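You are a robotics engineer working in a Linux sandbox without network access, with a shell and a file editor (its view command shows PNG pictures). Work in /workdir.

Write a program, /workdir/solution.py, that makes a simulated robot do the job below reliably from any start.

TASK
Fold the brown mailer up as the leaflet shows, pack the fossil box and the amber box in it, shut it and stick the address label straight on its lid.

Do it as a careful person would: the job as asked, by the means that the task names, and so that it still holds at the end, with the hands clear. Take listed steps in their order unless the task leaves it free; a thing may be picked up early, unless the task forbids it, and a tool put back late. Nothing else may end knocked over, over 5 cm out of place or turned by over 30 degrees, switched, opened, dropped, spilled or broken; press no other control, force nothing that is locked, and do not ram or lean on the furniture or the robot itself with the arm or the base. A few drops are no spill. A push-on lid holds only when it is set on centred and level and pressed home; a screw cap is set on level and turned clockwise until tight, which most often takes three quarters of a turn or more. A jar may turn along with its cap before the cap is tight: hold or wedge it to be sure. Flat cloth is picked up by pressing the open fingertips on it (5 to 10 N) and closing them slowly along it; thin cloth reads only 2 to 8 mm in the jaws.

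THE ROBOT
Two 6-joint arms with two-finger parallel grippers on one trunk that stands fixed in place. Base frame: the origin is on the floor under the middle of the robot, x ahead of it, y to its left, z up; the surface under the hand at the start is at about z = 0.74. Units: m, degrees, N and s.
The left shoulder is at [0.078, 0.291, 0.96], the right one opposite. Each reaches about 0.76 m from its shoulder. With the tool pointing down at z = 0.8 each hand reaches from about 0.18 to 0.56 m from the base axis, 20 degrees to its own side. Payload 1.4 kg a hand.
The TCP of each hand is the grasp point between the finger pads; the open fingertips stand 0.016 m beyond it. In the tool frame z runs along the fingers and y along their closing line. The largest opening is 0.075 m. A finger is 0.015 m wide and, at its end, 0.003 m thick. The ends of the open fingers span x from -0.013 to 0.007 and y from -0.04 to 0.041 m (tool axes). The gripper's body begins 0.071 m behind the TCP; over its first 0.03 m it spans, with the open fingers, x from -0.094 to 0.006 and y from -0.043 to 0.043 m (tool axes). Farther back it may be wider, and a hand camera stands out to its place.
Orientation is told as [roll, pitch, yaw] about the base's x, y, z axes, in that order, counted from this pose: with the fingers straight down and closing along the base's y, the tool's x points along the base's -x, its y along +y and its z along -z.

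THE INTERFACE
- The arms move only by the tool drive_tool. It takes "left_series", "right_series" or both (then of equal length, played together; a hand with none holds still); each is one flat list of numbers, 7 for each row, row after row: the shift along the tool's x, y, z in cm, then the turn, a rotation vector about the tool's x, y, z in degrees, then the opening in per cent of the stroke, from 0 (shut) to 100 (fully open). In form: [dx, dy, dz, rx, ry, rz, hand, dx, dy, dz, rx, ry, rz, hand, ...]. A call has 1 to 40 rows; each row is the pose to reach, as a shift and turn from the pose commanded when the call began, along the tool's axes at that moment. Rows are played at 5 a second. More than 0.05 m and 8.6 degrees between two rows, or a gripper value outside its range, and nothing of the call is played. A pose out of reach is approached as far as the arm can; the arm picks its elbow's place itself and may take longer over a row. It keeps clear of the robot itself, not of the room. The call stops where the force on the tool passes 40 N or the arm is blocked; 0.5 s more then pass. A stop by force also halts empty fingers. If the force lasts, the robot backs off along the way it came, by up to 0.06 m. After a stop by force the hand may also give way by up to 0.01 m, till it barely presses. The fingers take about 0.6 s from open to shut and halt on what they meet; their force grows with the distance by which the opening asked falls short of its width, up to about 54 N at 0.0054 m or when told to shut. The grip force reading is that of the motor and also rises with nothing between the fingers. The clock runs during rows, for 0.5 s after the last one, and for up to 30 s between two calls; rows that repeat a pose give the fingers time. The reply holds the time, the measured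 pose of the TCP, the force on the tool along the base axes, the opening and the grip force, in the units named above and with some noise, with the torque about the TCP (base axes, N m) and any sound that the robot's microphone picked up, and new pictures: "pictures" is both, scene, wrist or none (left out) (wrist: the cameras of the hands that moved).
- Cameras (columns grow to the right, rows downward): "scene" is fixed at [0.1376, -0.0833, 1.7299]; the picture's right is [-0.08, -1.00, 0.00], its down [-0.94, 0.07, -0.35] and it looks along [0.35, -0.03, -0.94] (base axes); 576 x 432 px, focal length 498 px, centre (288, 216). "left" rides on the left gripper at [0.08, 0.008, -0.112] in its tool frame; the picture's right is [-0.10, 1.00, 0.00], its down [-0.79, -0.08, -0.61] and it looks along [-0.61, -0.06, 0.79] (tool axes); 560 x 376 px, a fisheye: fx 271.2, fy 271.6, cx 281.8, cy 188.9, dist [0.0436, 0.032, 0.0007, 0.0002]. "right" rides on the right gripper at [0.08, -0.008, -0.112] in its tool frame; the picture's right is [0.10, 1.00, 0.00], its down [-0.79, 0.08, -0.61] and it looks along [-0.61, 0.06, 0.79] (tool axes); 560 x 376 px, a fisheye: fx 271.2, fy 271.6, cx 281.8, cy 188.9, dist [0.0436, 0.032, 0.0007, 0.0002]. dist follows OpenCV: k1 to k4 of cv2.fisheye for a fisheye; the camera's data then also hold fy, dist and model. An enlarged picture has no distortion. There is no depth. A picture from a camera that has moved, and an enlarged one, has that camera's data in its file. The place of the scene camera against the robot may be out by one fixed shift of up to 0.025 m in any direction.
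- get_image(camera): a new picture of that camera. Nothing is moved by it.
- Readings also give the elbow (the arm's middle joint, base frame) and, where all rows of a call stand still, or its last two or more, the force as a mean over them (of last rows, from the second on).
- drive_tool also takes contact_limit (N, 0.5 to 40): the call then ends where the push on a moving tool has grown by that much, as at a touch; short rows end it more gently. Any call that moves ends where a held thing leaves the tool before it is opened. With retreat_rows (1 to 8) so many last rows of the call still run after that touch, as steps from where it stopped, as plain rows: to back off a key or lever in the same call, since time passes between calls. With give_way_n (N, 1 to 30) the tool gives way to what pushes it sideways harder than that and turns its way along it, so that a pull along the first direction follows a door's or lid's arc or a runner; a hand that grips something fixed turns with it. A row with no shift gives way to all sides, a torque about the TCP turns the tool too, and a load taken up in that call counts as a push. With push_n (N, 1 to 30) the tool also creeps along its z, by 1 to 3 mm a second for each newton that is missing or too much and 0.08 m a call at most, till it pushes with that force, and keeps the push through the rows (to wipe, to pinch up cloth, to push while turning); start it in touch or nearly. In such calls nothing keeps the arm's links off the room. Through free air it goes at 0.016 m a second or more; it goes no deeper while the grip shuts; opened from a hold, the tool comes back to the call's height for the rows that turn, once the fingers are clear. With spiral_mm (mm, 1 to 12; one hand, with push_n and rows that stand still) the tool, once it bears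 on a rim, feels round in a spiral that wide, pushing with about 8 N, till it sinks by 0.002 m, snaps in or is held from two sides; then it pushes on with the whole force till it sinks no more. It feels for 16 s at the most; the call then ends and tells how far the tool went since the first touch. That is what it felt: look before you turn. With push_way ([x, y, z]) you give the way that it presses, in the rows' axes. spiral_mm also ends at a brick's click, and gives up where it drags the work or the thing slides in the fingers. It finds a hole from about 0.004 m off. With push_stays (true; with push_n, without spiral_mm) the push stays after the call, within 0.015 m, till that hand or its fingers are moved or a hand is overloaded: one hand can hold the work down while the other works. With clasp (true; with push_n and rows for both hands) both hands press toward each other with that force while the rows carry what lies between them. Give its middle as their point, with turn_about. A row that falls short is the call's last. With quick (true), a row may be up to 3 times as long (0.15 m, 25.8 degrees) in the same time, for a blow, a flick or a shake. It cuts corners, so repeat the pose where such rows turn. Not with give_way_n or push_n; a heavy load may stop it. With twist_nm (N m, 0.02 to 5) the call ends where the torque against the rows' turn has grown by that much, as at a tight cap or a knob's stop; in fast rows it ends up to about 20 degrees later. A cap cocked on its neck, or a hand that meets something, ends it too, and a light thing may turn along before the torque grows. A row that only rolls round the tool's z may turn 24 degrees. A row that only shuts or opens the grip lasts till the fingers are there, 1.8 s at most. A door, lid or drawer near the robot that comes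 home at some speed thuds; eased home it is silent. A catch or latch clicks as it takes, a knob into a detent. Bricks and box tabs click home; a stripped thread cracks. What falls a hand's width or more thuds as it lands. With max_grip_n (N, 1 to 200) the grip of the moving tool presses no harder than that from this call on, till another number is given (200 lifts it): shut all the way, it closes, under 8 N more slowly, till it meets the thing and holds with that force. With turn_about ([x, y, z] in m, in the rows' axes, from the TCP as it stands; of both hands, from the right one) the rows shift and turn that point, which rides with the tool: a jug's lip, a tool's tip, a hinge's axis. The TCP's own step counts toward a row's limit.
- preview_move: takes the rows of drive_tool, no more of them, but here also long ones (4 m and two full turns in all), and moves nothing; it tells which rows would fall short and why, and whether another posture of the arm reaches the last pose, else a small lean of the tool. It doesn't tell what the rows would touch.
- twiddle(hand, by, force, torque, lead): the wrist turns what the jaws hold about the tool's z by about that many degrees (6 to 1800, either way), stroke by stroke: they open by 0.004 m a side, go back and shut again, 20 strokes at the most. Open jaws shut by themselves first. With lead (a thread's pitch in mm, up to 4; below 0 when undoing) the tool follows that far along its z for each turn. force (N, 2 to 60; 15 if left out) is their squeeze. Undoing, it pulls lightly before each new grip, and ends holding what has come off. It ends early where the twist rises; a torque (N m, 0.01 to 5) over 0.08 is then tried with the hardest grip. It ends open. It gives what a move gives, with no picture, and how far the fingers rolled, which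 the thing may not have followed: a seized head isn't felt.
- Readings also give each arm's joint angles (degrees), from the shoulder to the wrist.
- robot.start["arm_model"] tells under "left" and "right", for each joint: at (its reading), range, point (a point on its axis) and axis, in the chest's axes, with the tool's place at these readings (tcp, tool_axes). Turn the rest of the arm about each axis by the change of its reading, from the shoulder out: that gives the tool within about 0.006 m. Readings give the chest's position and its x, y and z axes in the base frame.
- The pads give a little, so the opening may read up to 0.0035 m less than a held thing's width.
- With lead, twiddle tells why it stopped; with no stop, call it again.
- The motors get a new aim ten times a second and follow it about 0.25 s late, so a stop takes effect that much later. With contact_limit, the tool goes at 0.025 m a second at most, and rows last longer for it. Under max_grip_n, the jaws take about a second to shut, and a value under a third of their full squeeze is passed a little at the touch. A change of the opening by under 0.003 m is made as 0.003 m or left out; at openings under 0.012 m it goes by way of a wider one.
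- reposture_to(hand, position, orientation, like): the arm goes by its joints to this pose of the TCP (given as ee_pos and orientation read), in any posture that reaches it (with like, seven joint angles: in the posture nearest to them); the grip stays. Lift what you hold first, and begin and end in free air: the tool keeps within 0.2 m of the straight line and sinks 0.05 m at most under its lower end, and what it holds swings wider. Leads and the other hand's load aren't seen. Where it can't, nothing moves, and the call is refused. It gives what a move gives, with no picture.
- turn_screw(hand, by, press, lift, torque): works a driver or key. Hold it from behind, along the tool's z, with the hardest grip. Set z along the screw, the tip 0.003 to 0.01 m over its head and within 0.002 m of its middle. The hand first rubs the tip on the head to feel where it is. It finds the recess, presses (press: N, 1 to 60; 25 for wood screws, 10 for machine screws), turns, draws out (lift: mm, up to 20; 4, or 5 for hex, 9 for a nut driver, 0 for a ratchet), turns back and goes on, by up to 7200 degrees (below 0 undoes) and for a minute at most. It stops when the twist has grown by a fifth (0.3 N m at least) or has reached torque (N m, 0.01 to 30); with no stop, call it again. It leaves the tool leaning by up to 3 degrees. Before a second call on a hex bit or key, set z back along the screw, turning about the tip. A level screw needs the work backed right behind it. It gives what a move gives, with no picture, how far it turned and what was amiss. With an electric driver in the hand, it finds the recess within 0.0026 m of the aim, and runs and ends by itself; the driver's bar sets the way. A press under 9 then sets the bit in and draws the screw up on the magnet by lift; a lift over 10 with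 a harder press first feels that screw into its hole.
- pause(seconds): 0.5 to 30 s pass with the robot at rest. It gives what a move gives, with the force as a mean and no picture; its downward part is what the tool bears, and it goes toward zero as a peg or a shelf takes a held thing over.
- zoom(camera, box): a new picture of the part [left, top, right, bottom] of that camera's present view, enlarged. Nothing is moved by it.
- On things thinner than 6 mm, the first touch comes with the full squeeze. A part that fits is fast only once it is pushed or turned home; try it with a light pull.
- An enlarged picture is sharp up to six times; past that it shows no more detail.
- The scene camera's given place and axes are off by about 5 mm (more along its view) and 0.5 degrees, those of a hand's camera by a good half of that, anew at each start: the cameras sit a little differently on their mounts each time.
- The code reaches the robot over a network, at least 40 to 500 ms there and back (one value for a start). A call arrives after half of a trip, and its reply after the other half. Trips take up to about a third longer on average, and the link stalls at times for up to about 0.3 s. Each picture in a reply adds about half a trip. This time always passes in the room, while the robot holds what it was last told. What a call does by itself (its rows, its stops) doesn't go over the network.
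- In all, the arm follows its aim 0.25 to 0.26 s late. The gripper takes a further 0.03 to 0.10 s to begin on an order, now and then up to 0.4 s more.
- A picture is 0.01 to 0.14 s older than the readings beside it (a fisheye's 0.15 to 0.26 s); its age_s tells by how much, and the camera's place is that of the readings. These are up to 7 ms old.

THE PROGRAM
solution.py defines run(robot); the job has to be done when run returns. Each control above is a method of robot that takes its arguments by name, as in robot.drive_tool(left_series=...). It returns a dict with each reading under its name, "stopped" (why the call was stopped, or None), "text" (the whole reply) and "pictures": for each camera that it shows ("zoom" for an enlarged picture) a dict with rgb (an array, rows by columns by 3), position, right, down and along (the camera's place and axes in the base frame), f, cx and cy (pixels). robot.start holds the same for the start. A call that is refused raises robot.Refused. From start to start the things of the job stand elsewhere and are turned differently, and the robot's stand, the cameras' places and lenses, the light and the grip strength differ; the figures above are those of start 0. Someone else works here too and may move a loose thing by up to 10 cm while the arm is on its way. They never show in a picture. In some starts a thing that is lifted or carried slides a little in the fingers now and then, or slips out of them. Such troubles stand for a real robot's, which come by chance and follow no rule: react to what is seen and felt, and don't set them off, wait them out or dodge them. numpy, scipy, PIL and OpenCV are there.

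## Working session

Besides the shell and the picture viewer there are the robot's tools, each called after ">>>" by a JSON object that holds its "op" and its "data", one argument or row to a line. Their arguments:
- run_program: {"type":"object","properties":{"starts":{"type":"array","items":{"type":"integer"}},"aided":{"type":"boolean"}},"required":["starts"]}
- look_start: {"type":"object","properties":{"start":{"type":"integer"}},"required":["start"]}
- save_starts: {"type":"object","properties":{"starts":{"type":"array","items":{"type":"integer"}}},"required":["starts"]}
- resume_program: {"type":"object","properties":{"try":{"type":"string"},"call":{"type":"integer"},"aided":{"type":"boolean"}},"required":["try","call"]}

Start 0 reads:
clock: 0.0
left_ee_pos: [0.2953, 0.1561, 1.0169]
left_orientation: [-0.4, 0.0, 0.1]
left_force: [0.7, 0.1, -0.2]
left_moment: [0.0, 0.01, -0.02]
left_gripper_width: 0.0749
left_gripper_force: 0.1
left_joint angles: [27.0, 9.5, 0.0, 85.9, 84.4, 89.6, 27.1]
left_elbow: [0.1172, 0.271, 1.2201]
right_ee_pos: [0.3061, -0.1316, 0.9569]
right_orientation: [0.5, 0.0, 0.1]
right_force: [-1.0, -0.8, -0.4]
right_moment: [0.02, -0.01, 0.01]
right_gripper_width: 0.0749
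right_gripper_force: 0.0
right_joint angles: [30.0, 13.8, 0.0, 94.3, 71.6, 89.6, 29.8]
right_elbow: [0.132, -0.259, 1.216]
chest position: [0.0, -0.0002, 0.96]
chest axes: [[1.0, 0.0, 0.0], [0.0, 1.0, 0.0], [0.0, 0.0, 1.0]]
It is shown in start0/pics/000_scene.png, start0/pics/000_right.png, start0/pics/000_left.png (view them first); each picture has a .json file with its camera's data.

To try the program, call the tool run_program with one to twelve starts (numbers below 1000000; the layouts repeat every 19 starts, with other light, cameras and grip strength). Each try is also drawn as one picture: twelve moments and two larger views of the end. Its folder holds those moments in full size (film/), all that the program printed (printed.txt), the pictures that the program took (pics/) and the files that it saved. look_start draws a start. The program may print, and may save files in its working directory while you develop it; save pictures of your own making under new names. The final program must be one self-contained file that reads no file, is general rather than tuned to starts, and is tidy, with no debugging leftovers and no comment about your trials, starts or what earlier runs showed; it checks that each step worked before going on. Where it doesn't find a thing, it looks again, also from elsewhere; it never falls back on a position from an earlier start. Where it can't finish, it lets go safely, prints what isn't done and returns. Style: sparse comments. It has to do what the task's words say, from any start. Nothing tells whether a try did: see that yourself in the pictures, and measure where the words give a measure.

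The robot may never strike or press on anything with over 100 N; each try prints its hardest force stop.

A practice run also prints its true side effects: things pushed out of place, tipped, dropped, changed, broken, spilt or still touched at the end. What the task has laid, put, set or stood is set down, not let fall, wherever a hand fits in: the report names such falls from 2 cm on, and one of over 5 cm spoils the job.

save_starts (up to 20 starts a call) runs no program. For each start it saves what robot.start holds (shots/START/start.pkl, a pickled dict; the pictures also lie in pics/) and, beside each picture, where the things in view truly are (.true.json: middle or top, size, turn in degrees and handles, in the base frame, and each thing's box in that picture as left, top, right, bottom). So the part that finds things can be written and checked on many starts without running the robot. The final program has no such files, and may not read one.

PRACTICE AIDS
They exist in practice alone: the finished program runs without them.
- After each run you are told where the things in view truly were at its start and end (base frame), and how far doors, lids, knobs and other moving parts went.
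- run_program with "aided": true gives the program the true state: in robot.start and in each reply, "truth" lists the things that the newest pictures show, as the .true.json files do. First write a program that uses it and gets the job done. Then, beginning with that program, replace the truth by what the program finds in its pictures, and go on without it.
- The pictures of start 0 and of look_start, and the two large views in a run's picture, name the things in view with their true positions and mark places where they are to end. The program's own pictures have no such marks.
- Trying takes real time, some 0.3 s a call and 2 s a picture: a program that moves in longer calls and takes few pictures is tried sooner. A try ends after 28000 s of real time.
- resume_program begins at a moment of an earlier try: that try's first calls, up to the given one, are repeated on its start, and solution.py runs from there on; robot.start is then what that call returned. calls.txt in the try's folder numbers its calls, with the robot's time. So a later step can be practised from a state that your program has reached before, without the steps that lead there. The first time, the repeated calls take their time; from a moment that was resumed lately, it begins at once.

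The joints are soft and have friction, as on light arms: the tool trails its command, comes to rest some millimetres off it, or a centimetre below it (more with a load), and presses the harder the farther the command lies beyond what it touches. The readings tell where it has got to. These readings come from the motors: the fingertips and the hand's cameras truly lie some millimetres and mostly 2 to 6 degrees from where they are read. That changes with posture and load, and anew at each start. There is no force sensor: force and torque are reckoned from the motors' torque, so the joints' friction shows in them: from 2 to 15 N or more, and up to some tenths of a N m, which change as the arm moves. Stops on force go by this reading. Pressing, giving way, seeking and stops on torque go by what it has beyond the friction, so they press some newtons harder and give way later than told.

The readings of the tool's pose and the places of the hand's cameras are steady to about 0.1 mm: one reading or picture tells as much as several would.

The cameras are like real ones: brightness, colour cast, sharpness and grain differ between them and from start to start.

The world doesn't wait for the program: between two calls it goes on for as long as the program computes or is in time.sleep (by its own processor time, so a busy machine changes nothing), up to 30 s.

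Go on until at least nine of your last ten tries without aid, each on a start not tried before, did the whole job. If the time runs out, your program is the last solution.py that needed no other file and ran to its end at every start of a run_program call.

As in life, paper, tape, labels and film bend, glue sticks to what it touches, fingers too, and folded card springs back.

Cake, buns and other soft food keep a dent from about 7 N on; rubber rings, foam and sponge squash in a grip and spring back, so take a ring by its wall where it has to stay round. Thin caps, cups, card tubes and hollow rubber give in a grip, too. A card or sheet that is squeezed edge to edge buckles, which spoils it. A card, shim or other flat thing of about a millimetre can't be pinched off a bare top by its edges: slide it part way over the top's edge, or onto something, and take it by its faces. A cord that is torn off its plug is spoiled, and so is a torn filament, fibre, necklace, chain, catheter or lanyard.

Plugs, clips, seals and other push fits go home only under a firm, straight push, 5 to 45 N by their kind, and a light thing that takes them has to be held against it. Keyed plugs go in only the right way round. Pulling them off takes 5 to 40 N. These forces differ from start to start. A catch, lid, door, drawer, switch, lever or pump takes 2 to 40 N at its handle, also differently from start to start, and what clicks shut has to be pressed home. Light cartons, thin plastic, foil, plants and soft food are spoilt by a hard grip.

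```bash
cd /workdir; ls -laR . | head -50; cat start0/pics/*.json; nproc; free -g; python3 -V; pip list 2>/dev/null
```

```text
.:
total 16
drwxr-xr-x  4 agent agent 4096 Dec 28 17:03 .
drwxr-xr-x 22 root  root  4096 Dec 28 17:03 ..
drwxr-xr-x  2 agent agent 4096 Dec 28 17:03 pics
drwxr-xr-x  3 agent agent 4096 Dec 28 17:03 start0

./pics:
total 8
drwxr-xr-x 2 agent agent 4096 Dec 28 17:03 .
drwxr-xr-x 4 agent agent 4096 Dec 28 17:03 ..

./start0:
total 12
drwxr-xr-x 3 agent agent 4096 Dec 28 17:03 .
drwxr-xr-x 4 agent agent 4096 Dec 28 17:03 ..
drwxr-xr-x 2 agent agent 4096 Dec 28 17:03 pics

./start0/pics:
total 1028
drwxr-xr-x 2 agent agent   4096 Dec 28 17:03 .
drwxr-xr-x 3 agent agent   4096 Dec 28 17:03 ..
-rw-r--r-- 1 agent agent    272 Jan  1  1970 000_left.json
-rw-r--r-- 1 agent agent 340059 Jan  1  1970 000_left.png
-rw-r--r-- 1 agent agent    270 Jan  1  1970 000_right.json
-rw-r--r-- 1 agent agent 309845 Jan  1  1970 000_right.png
-rw-r--r-- 1 agent agent    198 Jan  1  1970 000_scene.json
-rw-r--r-- 1 agent agent 374538 Jan  1  1970 000_scene.png
{"position": [0.2157, 0.1666, 1.1287], "right": [0.0964, 0.9953, -0.0071], "down": [0.787, -0.0719, 0.6128], "along": [0.6093, -0.0647, -0.7903], "f": 271.2, "cx": 281.8, "cy": 188.9, "fy": 271.6, "dist": [0.0436, 0.032, 0.0007, 0.0002], "model": "fisheye", "age_s": 0.24}{"position": [0.2265, -0.1399, 1.0687], "right": [-0.0994, 0.995, 0.009], "down": [0.7869, 0.0731, 0.6127], "along": [0.6089, 0.068, -0.7903], "f": 271.2, "cx": 281.8, "cy": 188.9, "fy": 271.6, "dist": [0.0436, 0.032, 0.0007, 0.0002], "model": "fisheye", "age_s": 0.205}{"position": [0.1376, -0.0833, 1.7299], "right": [-0.0759, -0.9971, 0.0], "down": [-0.935, 0.0712, -0.3475], "along": [0.3465, -0.0264, -0.9377], "f": 497.8, "cx": 288.0, "cy": 216.0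, "age_s": 0.08}2
               total        used        free      shared  buff/cache   available
Mem:               3           0           3           0           0           3
Swap:              0           0           0
Python 3.13.15
```

View /workdir/start0/pics/000_scene.png

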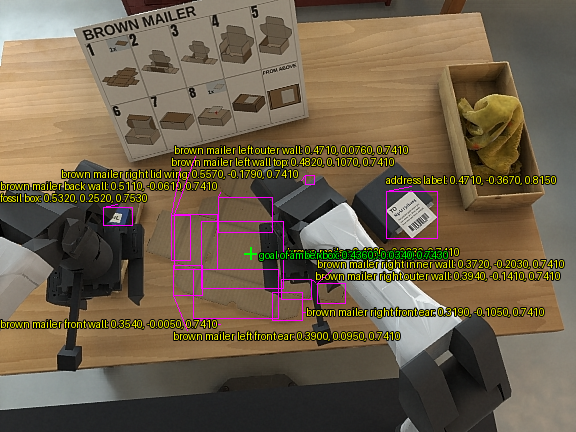

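View /workdir/start0/pics/000_right.png

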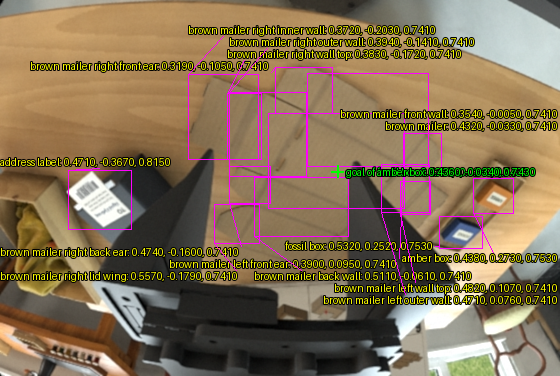

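View /workdir/start0/pics/000_left.png

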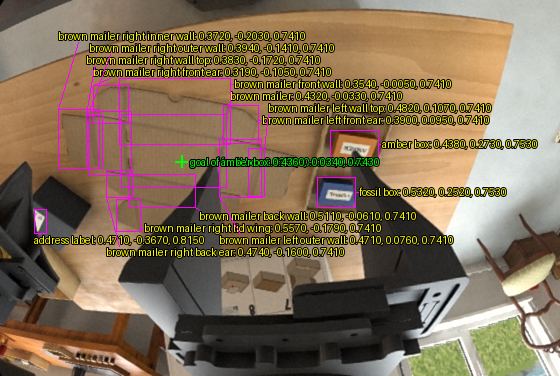

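>>> {"op": "save_starts", "data": {
  "starts": [0,1,2,3,4,5,6,7,8,9,10,11,12,13,14,15,16,17,18]
}}

```text
shots/0: start.pkl, pics/000_scene.true.json, pics/000_right.true.json, pics/000_left.true.json
shots/1: start.pkl, pics/000_scene.true.json, pics/000_right.true.json, pics/000_left.true.json
shots/2: start.pkl, pics/000_scene.true.json, pics/000_right.true.json, pics/000_left.true.json
shots/3: start.pkl, pics/000_scene.true.json, pics/000_right.true.json, pics/000_left.true.json
shots/4: start.pkl, pics/000_scene.true.json, pics/000_right.true.json, pics/000_left.true.json
shots/5: start.pkl, pics/000_scene.true.json, pics/000_right.true.json, pics/000_left.true.json
shots/6: start.pkl, pics/000_scene.true.json, pics/000_right.true.json, pics/000_left.true.json
shots/7: start.pkl, pics/000_scene.true.json, pics/000_right.true.json, pics/000_left.true.json
shots/8: start.pkl, pics/000_scene.true.json, pics/000_right.true.json, pics/000_left.true.json
shots/9: start.pkl, pics/000_scene.true.json, pics/000_right.true.json, pics/000_left.true.json
shots/10: start.pkl, pics/000_scene.true.json, pics/000_right.true.json, pics/000_left.true.json
shots/11: start.pkl, pics/000_scene.true.json, pics/000_right.true.json, pics/000_left.true.json
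shots/12: start.pkl, pics/000_scene.true.json, pics/000_right.true.json, pics/000_left.true.json
shots/13: start.pkl, pics/000_scene.true.json, pics/000_right.true.json, pics/000_left.true.json
shots/14: start.pkl, pics/000_scene.true.json, pics/000_right.true.json, pics/000_left.true.json
shots/15: start.pkl, pics/000_scene.true.json, pics/000_right.true.json, pics/000_left.true.json
shots/16: start.pkl, pics/000_scene.true.json, pics/000_right.true.json, pics/000_left.true.json
shots/17: start.pkl, pics/000_scene.true.json, pics/000_right.true.json, pics/000_left.true.json
shots/18: start.pkl, pics/000_scene.true.json, pics/000_right.true.json, pics/000_left.true.json
```

```bash
cd /workdir; ls -R shots/0; python3 -c "
import json,pickle
for c in ['scene','left','right']:
    d=json.load(open(f'shots/0/pics/000_{c}.true.json'))
    print(c)
    if isinstance(d,list):
        for x in d: print(x)
    else:
        for k,v in d.items():
            if isinstance(v,list):
                print(k)
                for x in v: print('  ',x)
            else: print(k,v)
s=pickle.load(open('shots/0/start.pkl','rb'))
for k,v in s.items():
    if k!='pictures': print(k,':',v)
"
```

```text
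shots/0:
pics
start.pkl

shots/0/pics:
000_left.json
000_left.png
000_left.true.json
000_right.json
000_right.png
000_right.true.json
000_scene.json
000_scene.png
000_scene.true.json
scene
time_s 0.0
things
   {'name': 'brown mailer', 'centre': [0.432, -0.033, 0.741], 'size': [0.171, 0.108, 0.003], 'yaw': -110.0, 'tilt': 0, 'foot_top_z': [0.74, 0.743], 'box': [201, 221, 283, 288]}
   {'name': 'fossil box', 'centre': [0.532, 0.252, 0.753], 'size': [0.07, 0.05, 0.017], 'yaw': -103.0, 'tilt': 0, 'foot_top_z': [0.745, 0.762], 'box': [103, 207, 132, 225]}
   {'name': 'brown mailer inside', 'top': [0.436, -0.034, 0.743], 'size': [0.127, 0.081], 'yaw': -110.0}
   {'name': 'amber box', 'centre': [0.438, 0.273, 0.753], 'size': [0.066, 0.046, 0.017], 'yaw': -103.0, 'tilt': 0, 'foot_top_z': [0.745, 0.762]}
   {'name': 'address label', 'centre': [0.471, -0.367, 0.815], 'size': [0.07, 0.075, 0.0], 'yaw': -55.0, 'tilt': 0, 'foot_top_z': [0.814, 0.816], 'box': [386, 191, 437, 238]}
   {'name': 'brown mailer right front ear', 'centre': [0.319, -0.105, 0.741], 'handles': [[0.317, -0.124, 0.741]], 'moves': 'turns', 'axis': [-0.94, 0.33, 0.0], 'pivot': [0.325, -0.082, 0.741], 'now': -0.0, 'shut_open': [90.0, 0.0], 'box': [272, 292, 302, 320]}
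   {'name': 'brown mailer right wall top', 'centre': [0.383, -0.172, 0.741], 'moves': 'turns', 'axis': [-0.94, 0.33, 0.0], 'pivot': [0.384, -0.169, 0.741], 'now': 0.0, 'shut_open': [90.0, 0.0]}
   {'name': 'brown mailer right outer wall', 'centre': [0.394, -0.141, 0.741], 'moves': 'turns', 'axis': [-0.94, 0.33, 0.0], 'pivot': [0.404, -0.113, 0.741], 'now': -0.0, 'shut_open': [90.0, 0.0], 'box': [281, 279, 311, 299]}
   {'name': 'brown mailer right inner wall', 'centre': [0.372, -0.203, 0.741], 'handles': [[0.365, -0.223, 0.741]], 'moves': 'turns', 'axis': [-0.94, 0.33, 0.0], 'pivot': [0.382, -0.175, 0.741], 'now': 0.0, 'shut_open': [90.0, 0.0], 'box': [317, 283, 345, 303]}
   {'name': 'brown mailer front wall', 'centre': [0.354, -0.005, 0.741], 'moves': 'turns', 'axis': [0.33, 0.94, 0.0], 'pivot': [0.381, -0.015, 0.741], 'now': 0.0, 'shut_open': [90.0, 0.0], 'box': [193, 269, 278, 318]}
   {'name': 'brown mailer right back ear', 'centre': [0.474, -0.16, 0.741], 'handles': [[0.464, -0.176, 0.741]], 'moves': 'turns', 'axis': [-0.94, 0.33, 0.0], 'pivot': [0.484, -0.138, 0.741], 'now': 0.0, 'shut_open': [90.0, 0.0]}
   {'name': 'brown mailer left front ear', 'centre': [0.39, 0.095, 0.741], 'handles': [[0.4, 0.111, 0.741]], 'moves': 'turns', 'axis': [0.94, -0.33, 0.0], 'pivot': [0.38, 0.073, 0.741], 'now': -0.0, 'shut_open': [90.0, 0.0], 'box': [173, 265, 202, 295]}
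   {'name': 'brown mailer back wall', 'centre': [0.511, -0.061, 0.741], 'moves': 'turns', 'axis': [-0.33, -0.94, 0.0], 'pivot': [0.483, -0.051, 0.741], 'now': -0.0, 'shut_open': [90.0, 0.0], 'box': [218, 197, 272, 232]}
   {'name': 'brown mailer right lid wing', 'centre': [0.557, -0.179, 0.741], 'handles': [[0.56, -0.202, 0.741]], 'moves': 'turns', 'axis': [-0.94, 0.33, 0.0], 'pivot': [0.562, -0.158, 0.741], 'now': 0.0, 'shut_open': [90.0, 0.0], 'box': [305, 175, 314, 184]}
   {'name': 'brown mailer left wall top', 'centre': [0.482, 0.107, 0.741], 'moves': 'turns', 'axis': [0.94, -0.33, 0.0], 'pivot': [0.481, 0.104, 0.741], 'now': 0.0, 'shut_open': [90.0, 0.0], 'box': [171, 215, 190, 260]}
   {'name': 'brown mailer left outer wall', 'centre': [0.471, 0.076, 0.741], 'moves': 'turns', 'axis': [0.94, -0.33, 0.0], 'pivot': [0.461, 0.048, 0.741], 'now': -0.0, 'shut_open': [90.0, 0.0], 'box': [174, 214, 217, 269]}
left
time_s 0.0
things
   {'name': 'brown mailer', 'centre': [0.432, -0.033, 0.741], 'size': [0.171, 0.108, 0.003], 'yaw': -110.0, 'tilt': 0, 'foot_top_z': [0.74, 0.743], 'box': [121, 114, 226, 187]}
   {'name': 'fossil box', 'centre': [0.532, 0.252, 0.753], 'size': [0.07, 0.05, 0.017], 'yaw': -103.0, 'tilt': 0, 'foot_top_z': [0.745, 0.762], 'box': [317, 177, 355, 207]}
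   {'name': 'brown mailer inside', 'top': [0.436, -0.034, 0.743], 'size': [0.127, 0.081], 'yaw': -110.0}
   {'name': 'amber box', 'centre': [0.438, 0.273, 0.753], 'size': [0.066, 0.046, 0.017], 'yaw': -103.0, 'tilt': 0, 'foot_top_z': [0.745, 0.762], 'box': [330, 130, 378, 163]}
   {'name': 'address label', 'centre': [0.471, -0.367, 0.815], 'size': [0.07, 0.075, 0.0], 'yaw': -55.0, 'tilt': 0, 'foot_top_z': [0.814, 0.816], 'box': [34, 209, 46, 233]}
   {'name': 'brown mailer right front ear', 'centre': [0.319, -0.105, 0.741], 'handles': [[0.317, -0.124, 0.741]], 'moves': 'turns', 'axis': [-0.94, 0.33, 0.0], 'pivot': [0.325, -0.082, 0.741], 'now': -0.0, 'shut_open': [90.0, 0.0], 'box': [93, 85, 128, 123]}
   {'name': 'brown mailer right wall top', 'centre': [0.383, -0.172, 0.741], 'moves': 'turns', 'axis': [-0.94, 0.33, 0.0], 'pivot': [0.384, -0.169, 0.741], 'now': 0.0, 'shut_open': [90.0, 0.0], 'box': [86, 115, 102, 168]}
   {'name': 'brown mailer right outer wall', 'centre': [0.394, -0.141, 0.741], 'moves': 'turns', 'axis': [-0.94, 0.33, 0.0], 'pivot': [0.404, -0.113, 0.741], 'now': -0.0, 'shut_open': [90.0, 0.0], 'box': [89, 111, 131, 175]}
   {'name': 'brown mailer right inner wall', 'centre': [0.372, -0.203, 0.741], 'handles': [[0.365, -0.223, 0.741]], 'moves': 'turns', 'axis': [-0.94, 0.33, 0.0], 'pivot': [0.382, -0.175, 0.741], 'now': 0.0, 'shut_open': [90.0, 0.0], 'box': [58, 109, 99, 168]}
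   {'name': 'brown mailer front wall', 'centre': [0.354, -0.005, 0.741], 'moves': 'turns', 'axis': [0.33, 0.94, 0.0], 'pivot': [0.381, -0.015, 0.741], 'now': 0.0, 'shut_open': [90.0, 0.0], 'box': [119, 78, 230, 144]}
   {'name': 'brown mailer right back ear', 'centre': [0.474, -0.16, 0.741], 'handles': [[0.464, -0.176, 0.741]], 'moves': 'turns', 'axis': [-0.94, 0.33, 0.0], 'pivot': [0.484, -0.138, 0.741], 'now': 0.0, 'shut_open': [90.0, 0.0], 'box': [106, 170, 132, 197]}
   {'name': 'brown mailer left front ear', 'centre': [0.39, 0.095, 0.741], 'handles': [[0.4, 0.111, 0.741]], 'moves': 'turns', 'axis': [0.94, -0.33, 0.0], 'pivot': [0.38, 0.073, 0.741], 'now': -0.0, 'shut_open': [90.0, 0.0], 'box': [223, 105, 258, 143]}
   {'name': 'brown mailer back wall', 'centre': [0.511, -0.061, 0.741], 'moves': 'turns', 'axis': [-0.33, -0.94, 0.0], 'pivot': [0.483, -0.051, 0.741], 'now': -0.0, 'shut_open': [90.0, 0.0], 'box': [129, 174, 195, 207]}
   {'name': 'brown mailer right lid wing', 'centre': [0.557, -0.179, 0.741], 'handles': [[0.56, -0.202, 0.741]], 'moves': 'turns', 'axis': [-0.94, 0.33, 0.0], 'pivot': [0.562, -0.158, 0.741], 'now': 0.0, 'shut_open': [90.0, 0.0], 'box': [116, 199, 140, 231]}
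   {'name': 'brown mailer left wall top', 'centre': [0.482, 0.107, 0.741], 'moves': 'turns', 'axis': [0.94, -0.33, 0.0], 'pivot': [0.481, 0.104, 0.741], 'now': 0.0, 'shut_open': [90.0, 0.0], 'box': [248, 148, 264, 196]}
   {'name': 'brown mailer left outer wall', 'centre': [0.471, 0.076, 0.741], 'moves': 'turns', 'axis': [0.94, -0.33, 0.0], 'pivot': [0.461, 0.048, 0.741], 'now': -0.0, 'shut_open': [90.0, 0.0], 'box': [219, 139, 261, 197]}
right
time_s 0.0
things
   {'name': 'brown mailer', 'centre': [0.432, -0.033, 0.741], 'size': [0.171, 0.108, 0.003], 'yaw': -110.0, 'tilt': 0, 'foot_top_z': [0.74, 0.743], 'box': [268, 113, 404, 208]}
   {'name': 'fossil box', 'centre': [0.532, 0.252, 0.753], 'size': [0.07, 0.05, 0.017], 'yaw': -103.0, 'tilt': 0, 'foot_top_z': [0.745, 0.762], 'box': [439, 216, 482, 248]}
   {'name': 'brown mailer inside', 'top': [0.436, -0.034, 0.743], 'size': [0.127, 0.081], 'yaw': -110.0}
   {'name': 'amber box', 'centre': [0.438, 0.273, 0.753], 'size': [0.066, 0.046, 0.017], 'yaw': -103.0, 'tilt': 0, 'foot_top_z': [0.745, 0.762], 'box': [473, 178, 513, 213]}
   {'name': 'address label', 'centre': [0.471, -0.367, 0.815], 'size': [0.07, 0.075, 0.0], 'yaw': -55.0, 'tilt': 0, 'foot_top_z': [0.814, 0.816], 'box': [68, 170, 131, 229]}
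   {'name': 'brown mailer right front ear', 'centre': [0.319, -0.105, 0.741], 'handles': [[0.317, -0.124, 0.741]], 'moves': 'turns', 'axis': [-0.94, 0.33, 0.0], 'pivot': [0.325, -0.082, 0.741], 'now': -0.0, 'shut_open': [90.0, 0.0], 'box': [275, 67, 332, 113]}
   {'name': 'brown mailer right wall top', 'centre': [0.383, -0.172, 0.741], 'moves': 'turns', 'axis': [-0.94, 0.33, 0.0], 'pivot': [0.384, -0.169, 0.741], 'now': 0.0, 'shut_open': [90.0, 0.0], 'box': [227, 93, 261, 159]}
   {'name': 'brown mailer right outer wall', 'centre': [0.394, -0.141, 0.741], 'moves': 'turns', 'axis': [-0.94, 0.33, 0.0], 'pivot': [0.404, -0.113, 0.741], 'now': -0.0, 'shut_open': [90.0, 0.0], 'box': [229, 92, 306, 176]}
   {'name': 'brown mailer right inner wall', 'centre': [0.372, -0.203, 0.741], 'handles': [[0.365, -0.223, 0.741]], 'moves': 'turns', 'axis': [-0.94, 0.33, 0.0], 'pivot': [0.382, -0.175, 0.741], 'now': 0.0, 'shut_open': [90.0, 0.0], 'box': [188, 74, 258, 159]}
   {'name': 'brown mailer front wall', 'centre': [0.354, -0.005, 0.741], 'moves': 'turns', 'axis': [0.33, 0.94, 0.0], 'pivot': [0.381, -0.015, 0.741], 'now': 0.0, 'shut_open': [90.0, 0.0], 'box': [307, 73, 428, 166]}
   {'name': 'brown mailer right back ear', 'centre': [0.474, -0.16, 0.741], 'handles': [[0.464, -0.176, 0.741]], 'moves': 'turns', 'axis': [-0.94, 0.33, 0.0], 'pivot': [0.484, -0.138, 0.741], 'now': 0.0, 'shut_open': [90.0, 0.0], 'box': [229, 166, 270, 203]}
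   {'name': 'brown mailer left front ear', 'centre': [0.39, 0.095, 0.741], 'handles': [[0.4, 0.111, 0.741]], 'moves': 'turns', 'axis': [0.94, -0.33, 0.0], 'pivot': [0.38, 0.073, 0.741], 'now': -0.0, 'shut_open': [90.0, 0.0], 'box': [403, 133, 441, 175]}
   {'name': 'brown mailer back wall', 'centre': [0.511, -0.061, 0.741], 'moves': 'turns', 'axis': [-0.33, -0.94, 0.0], 'pivot': [0.483, -0.051, 0.741], 'now': -0.0, 'shut_open': [90.0, 0.0], 'box': [254, 177, 348, 236]}
   {'name': 'brown mailer right lid wing', 'centre': [0.557, -0.179, 0.741], 'handles': [[0.56, -0.202, 0.741]], 'moves': 'turns', 'axis': [-0.94, 0.33, 0.0], 'pivot': [0.562, -0.158, 0.741], 'now': 0.0, 'shut_open': [90.0, 0.0], 'box': [214, 204, 259, 243]}
   {'name': 'brown mailer left wall top', 'centre': [0.482, 0.107, 0.741], 'moves': 'turns', 'axis': [0.94, -0.33, 0.0], 'pivot': [0.481, 0.104, 0.741], 'now': 0.0, 'shut_open': [90.0, 0.0], 'box': [400, 181, 430, 214]}
   {'name': 'brown mailer left outer wall', 'centre': [0.471, 0.076, 0.741], 'moves': 'turns', 'axis': [0.94, -0.33, 0.0], 'pivot': [0.461, 0.048, 0.741], 'now': -0.0, 'shut_open': [90.0, 0.0], 'box': [381, 164, 429, 212]}
stopped : None
text : clock: 0.0
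left_ee_pos: [0.2953, 0.1561, 1.0169]
left_orientation: [-0.4, 0.0, 0.1]
left_force: [0.7, 0.1, -0.2]
left_moment: [0.0, 0.01, -0.02]
left_gripper_width: 0.0749
left_gripper_force: 0.1
left_joint angles: [27.0, 9.5, 0.0, 85.9, 84.4, 89.6, 27.1]
left_elbow: [0.1172, 0.271, 1.2201]
right_ee_pos: [0.3061, -0.1316, 0.9569]
right_orientation: [0.5, 0.0, 0.1]
right_force: [-1.0, -0.8, -0.4]
right_moment: [0.02, -0.01, 0.01]
right_gripper_width: 0.0749
right_gripper_force: 0.0
right_joint angles: [30.0, 13.8, 0.0, 94.3, 71.6, 89.6, 29.8]
right_elbow: [0.132, -0.259, 1.216]
chest position: [0.0, -0.0002, 0.96]
chest axes: [[1.0, 0.0, 0.0], [0.0, 1.0, 0.0], [0.0, 0.0, 1.0]]
clock : 0.0
left_ee_pos : [0.2953, 0.1561, 1.0169]
left_orientation : [-0.4, 0.0, 0.1]
left_force : [0.7, 0.1, -0.2]
left_moment : [0.0, 0.01, -0.02]
left_gripper_width : 0.0749
left_gripper_force : 0.1
left_joint angles : [27.0, 9.5, 0.0, 85.9, 84.4, 89.6, 27.1]
left_elbow : [0.1172, 0.271, 1.2201]
right_ee_pos : [0.3061, -0.1316, 0.9569]
right_orientation : [0.5, 0.0, 0.1]
right_force : [-1.0, -0.8, -0.4]
right_moment : [0.02, -0.01, 0.01]
right_gripper_width : 0.0749
right_gripper_force : 0.0
right_joint angles : [30.0, 13.8, 0.0, 94.3, 71.6, 89.6, 29.8]
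right_elbow : [0.132, -0.259, 1.216]
chest position : [0.0, -0.0002, 0.96]
chest axes : [[1.0, 0.0, 0.0], [0.0, 1.0, 0.0], [0.0, 0.0, 1.0]]
arm_model : {'left': {'at': [27.03, 9.54, 0.0, 85.88, 84.39, 89.6, 27.09], 'range': [[-148.0, 173.0], [-88.0, 118.0], [0.0, 0.0], [2.0, 175.0], [-88.0, 88.0], [2.0, 178.0], [-118.0, 118.0]], 'point': [[0.06, 0.3, -0.0409], [0.0778, 0.2909, 0.0], [0.0778, 0.2909, 0.0], [0.1168, 0.271, 0.2604], [0.3391, 0.1576, 0.2969], [0.3745, 0.1395, 0.2231], [0.3393, 0.1572, 0.1876]], 'axis': [[0.0, 0.0, -1.0], [0.4545, 0.8908, 0.0], [0.0, 0.0, 0.0], [0.4545, 0.8908, 0.0], [0.4545, 0.8908, 0.0], [0.8908, -0.4545, 0.0034], [0.0001, 0.0077, 1.0]], 'slides': [False, False, False, False, False, False, False], 'tcp': [0.2953, 0.1562, 0.0567], 'tool_axes': [[-1.0, -0.001, 0.0002], [-0.001, 1.0, -0.0077], [-0.0001, -0.0077, -1.0]]}, 'right': {'at': [29.95, 13.82, 0.0, 94.34, 71.62, 89.57, 29.83], 'range': [[-148.0, 173.0], [-88.0, 118.0], [0.0, 0.0], [2.0, 175.0], [-88.0, 88.0], [2.0, 178.0], [-118.0, 118.0]], 'point': [[0.06, -0.3, -0.0409], [0.0773, -0.29, 0.0], [0.0773, -0.29, 0.0], [0.1319, -0.2585, 0.2564], [0.3499, -0.133, 0.237], [0.3843, -0.1131, 0.1632], [0.3501, -0.1325, 0.1277]], 'axis': [[0.0, 0.0, 1.0], [-0.4993, 0.8665, 0.0], [0.0, 0.0, 0.0], [-0.4993, 0.8665, 0.0], [-0.4993, 0.8665, 0.0], [-0.8665, -0.4992, -0.0038], [-0.0004, 0.0084, -1.0]], 'slides': [False, False, False, False, False, False, False], 'tcp': [0.306, -0.1315, -0.0033], 'tool_axes': [[-1.0, -0.0021, 0.0004], [-0.0021, 1.0, 0.0084], [-0.0004, 0.0084, -1.0]]}}
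```

```bash
cd /workdir; mkdir -p tmp; python3 -c "
import pickle,numpy as np,cv2
ims=[]
for i in range(19):
    s=pickle.load(open(f'shots/{i}/start.pkl','rb'))
    im=s['pictures']['scene']['rgb'][:,:,::-1].copy()
    cv2.putText(im,str(i),(5,25),0,1,(0,255,255),2)
    ims.append(im)
ims.append(ims[0]*0)
for k in range(0,20,6):
    a=ims[k:k+6]
    while len(a)<6:a.append(ims[-1])
    cv2.imwrite(f'tmp/m{k//6}.png',np.vstack([np.hstack(a[:3]),np.hstack(a[3:])]))
"
```

```text
(no output)
```

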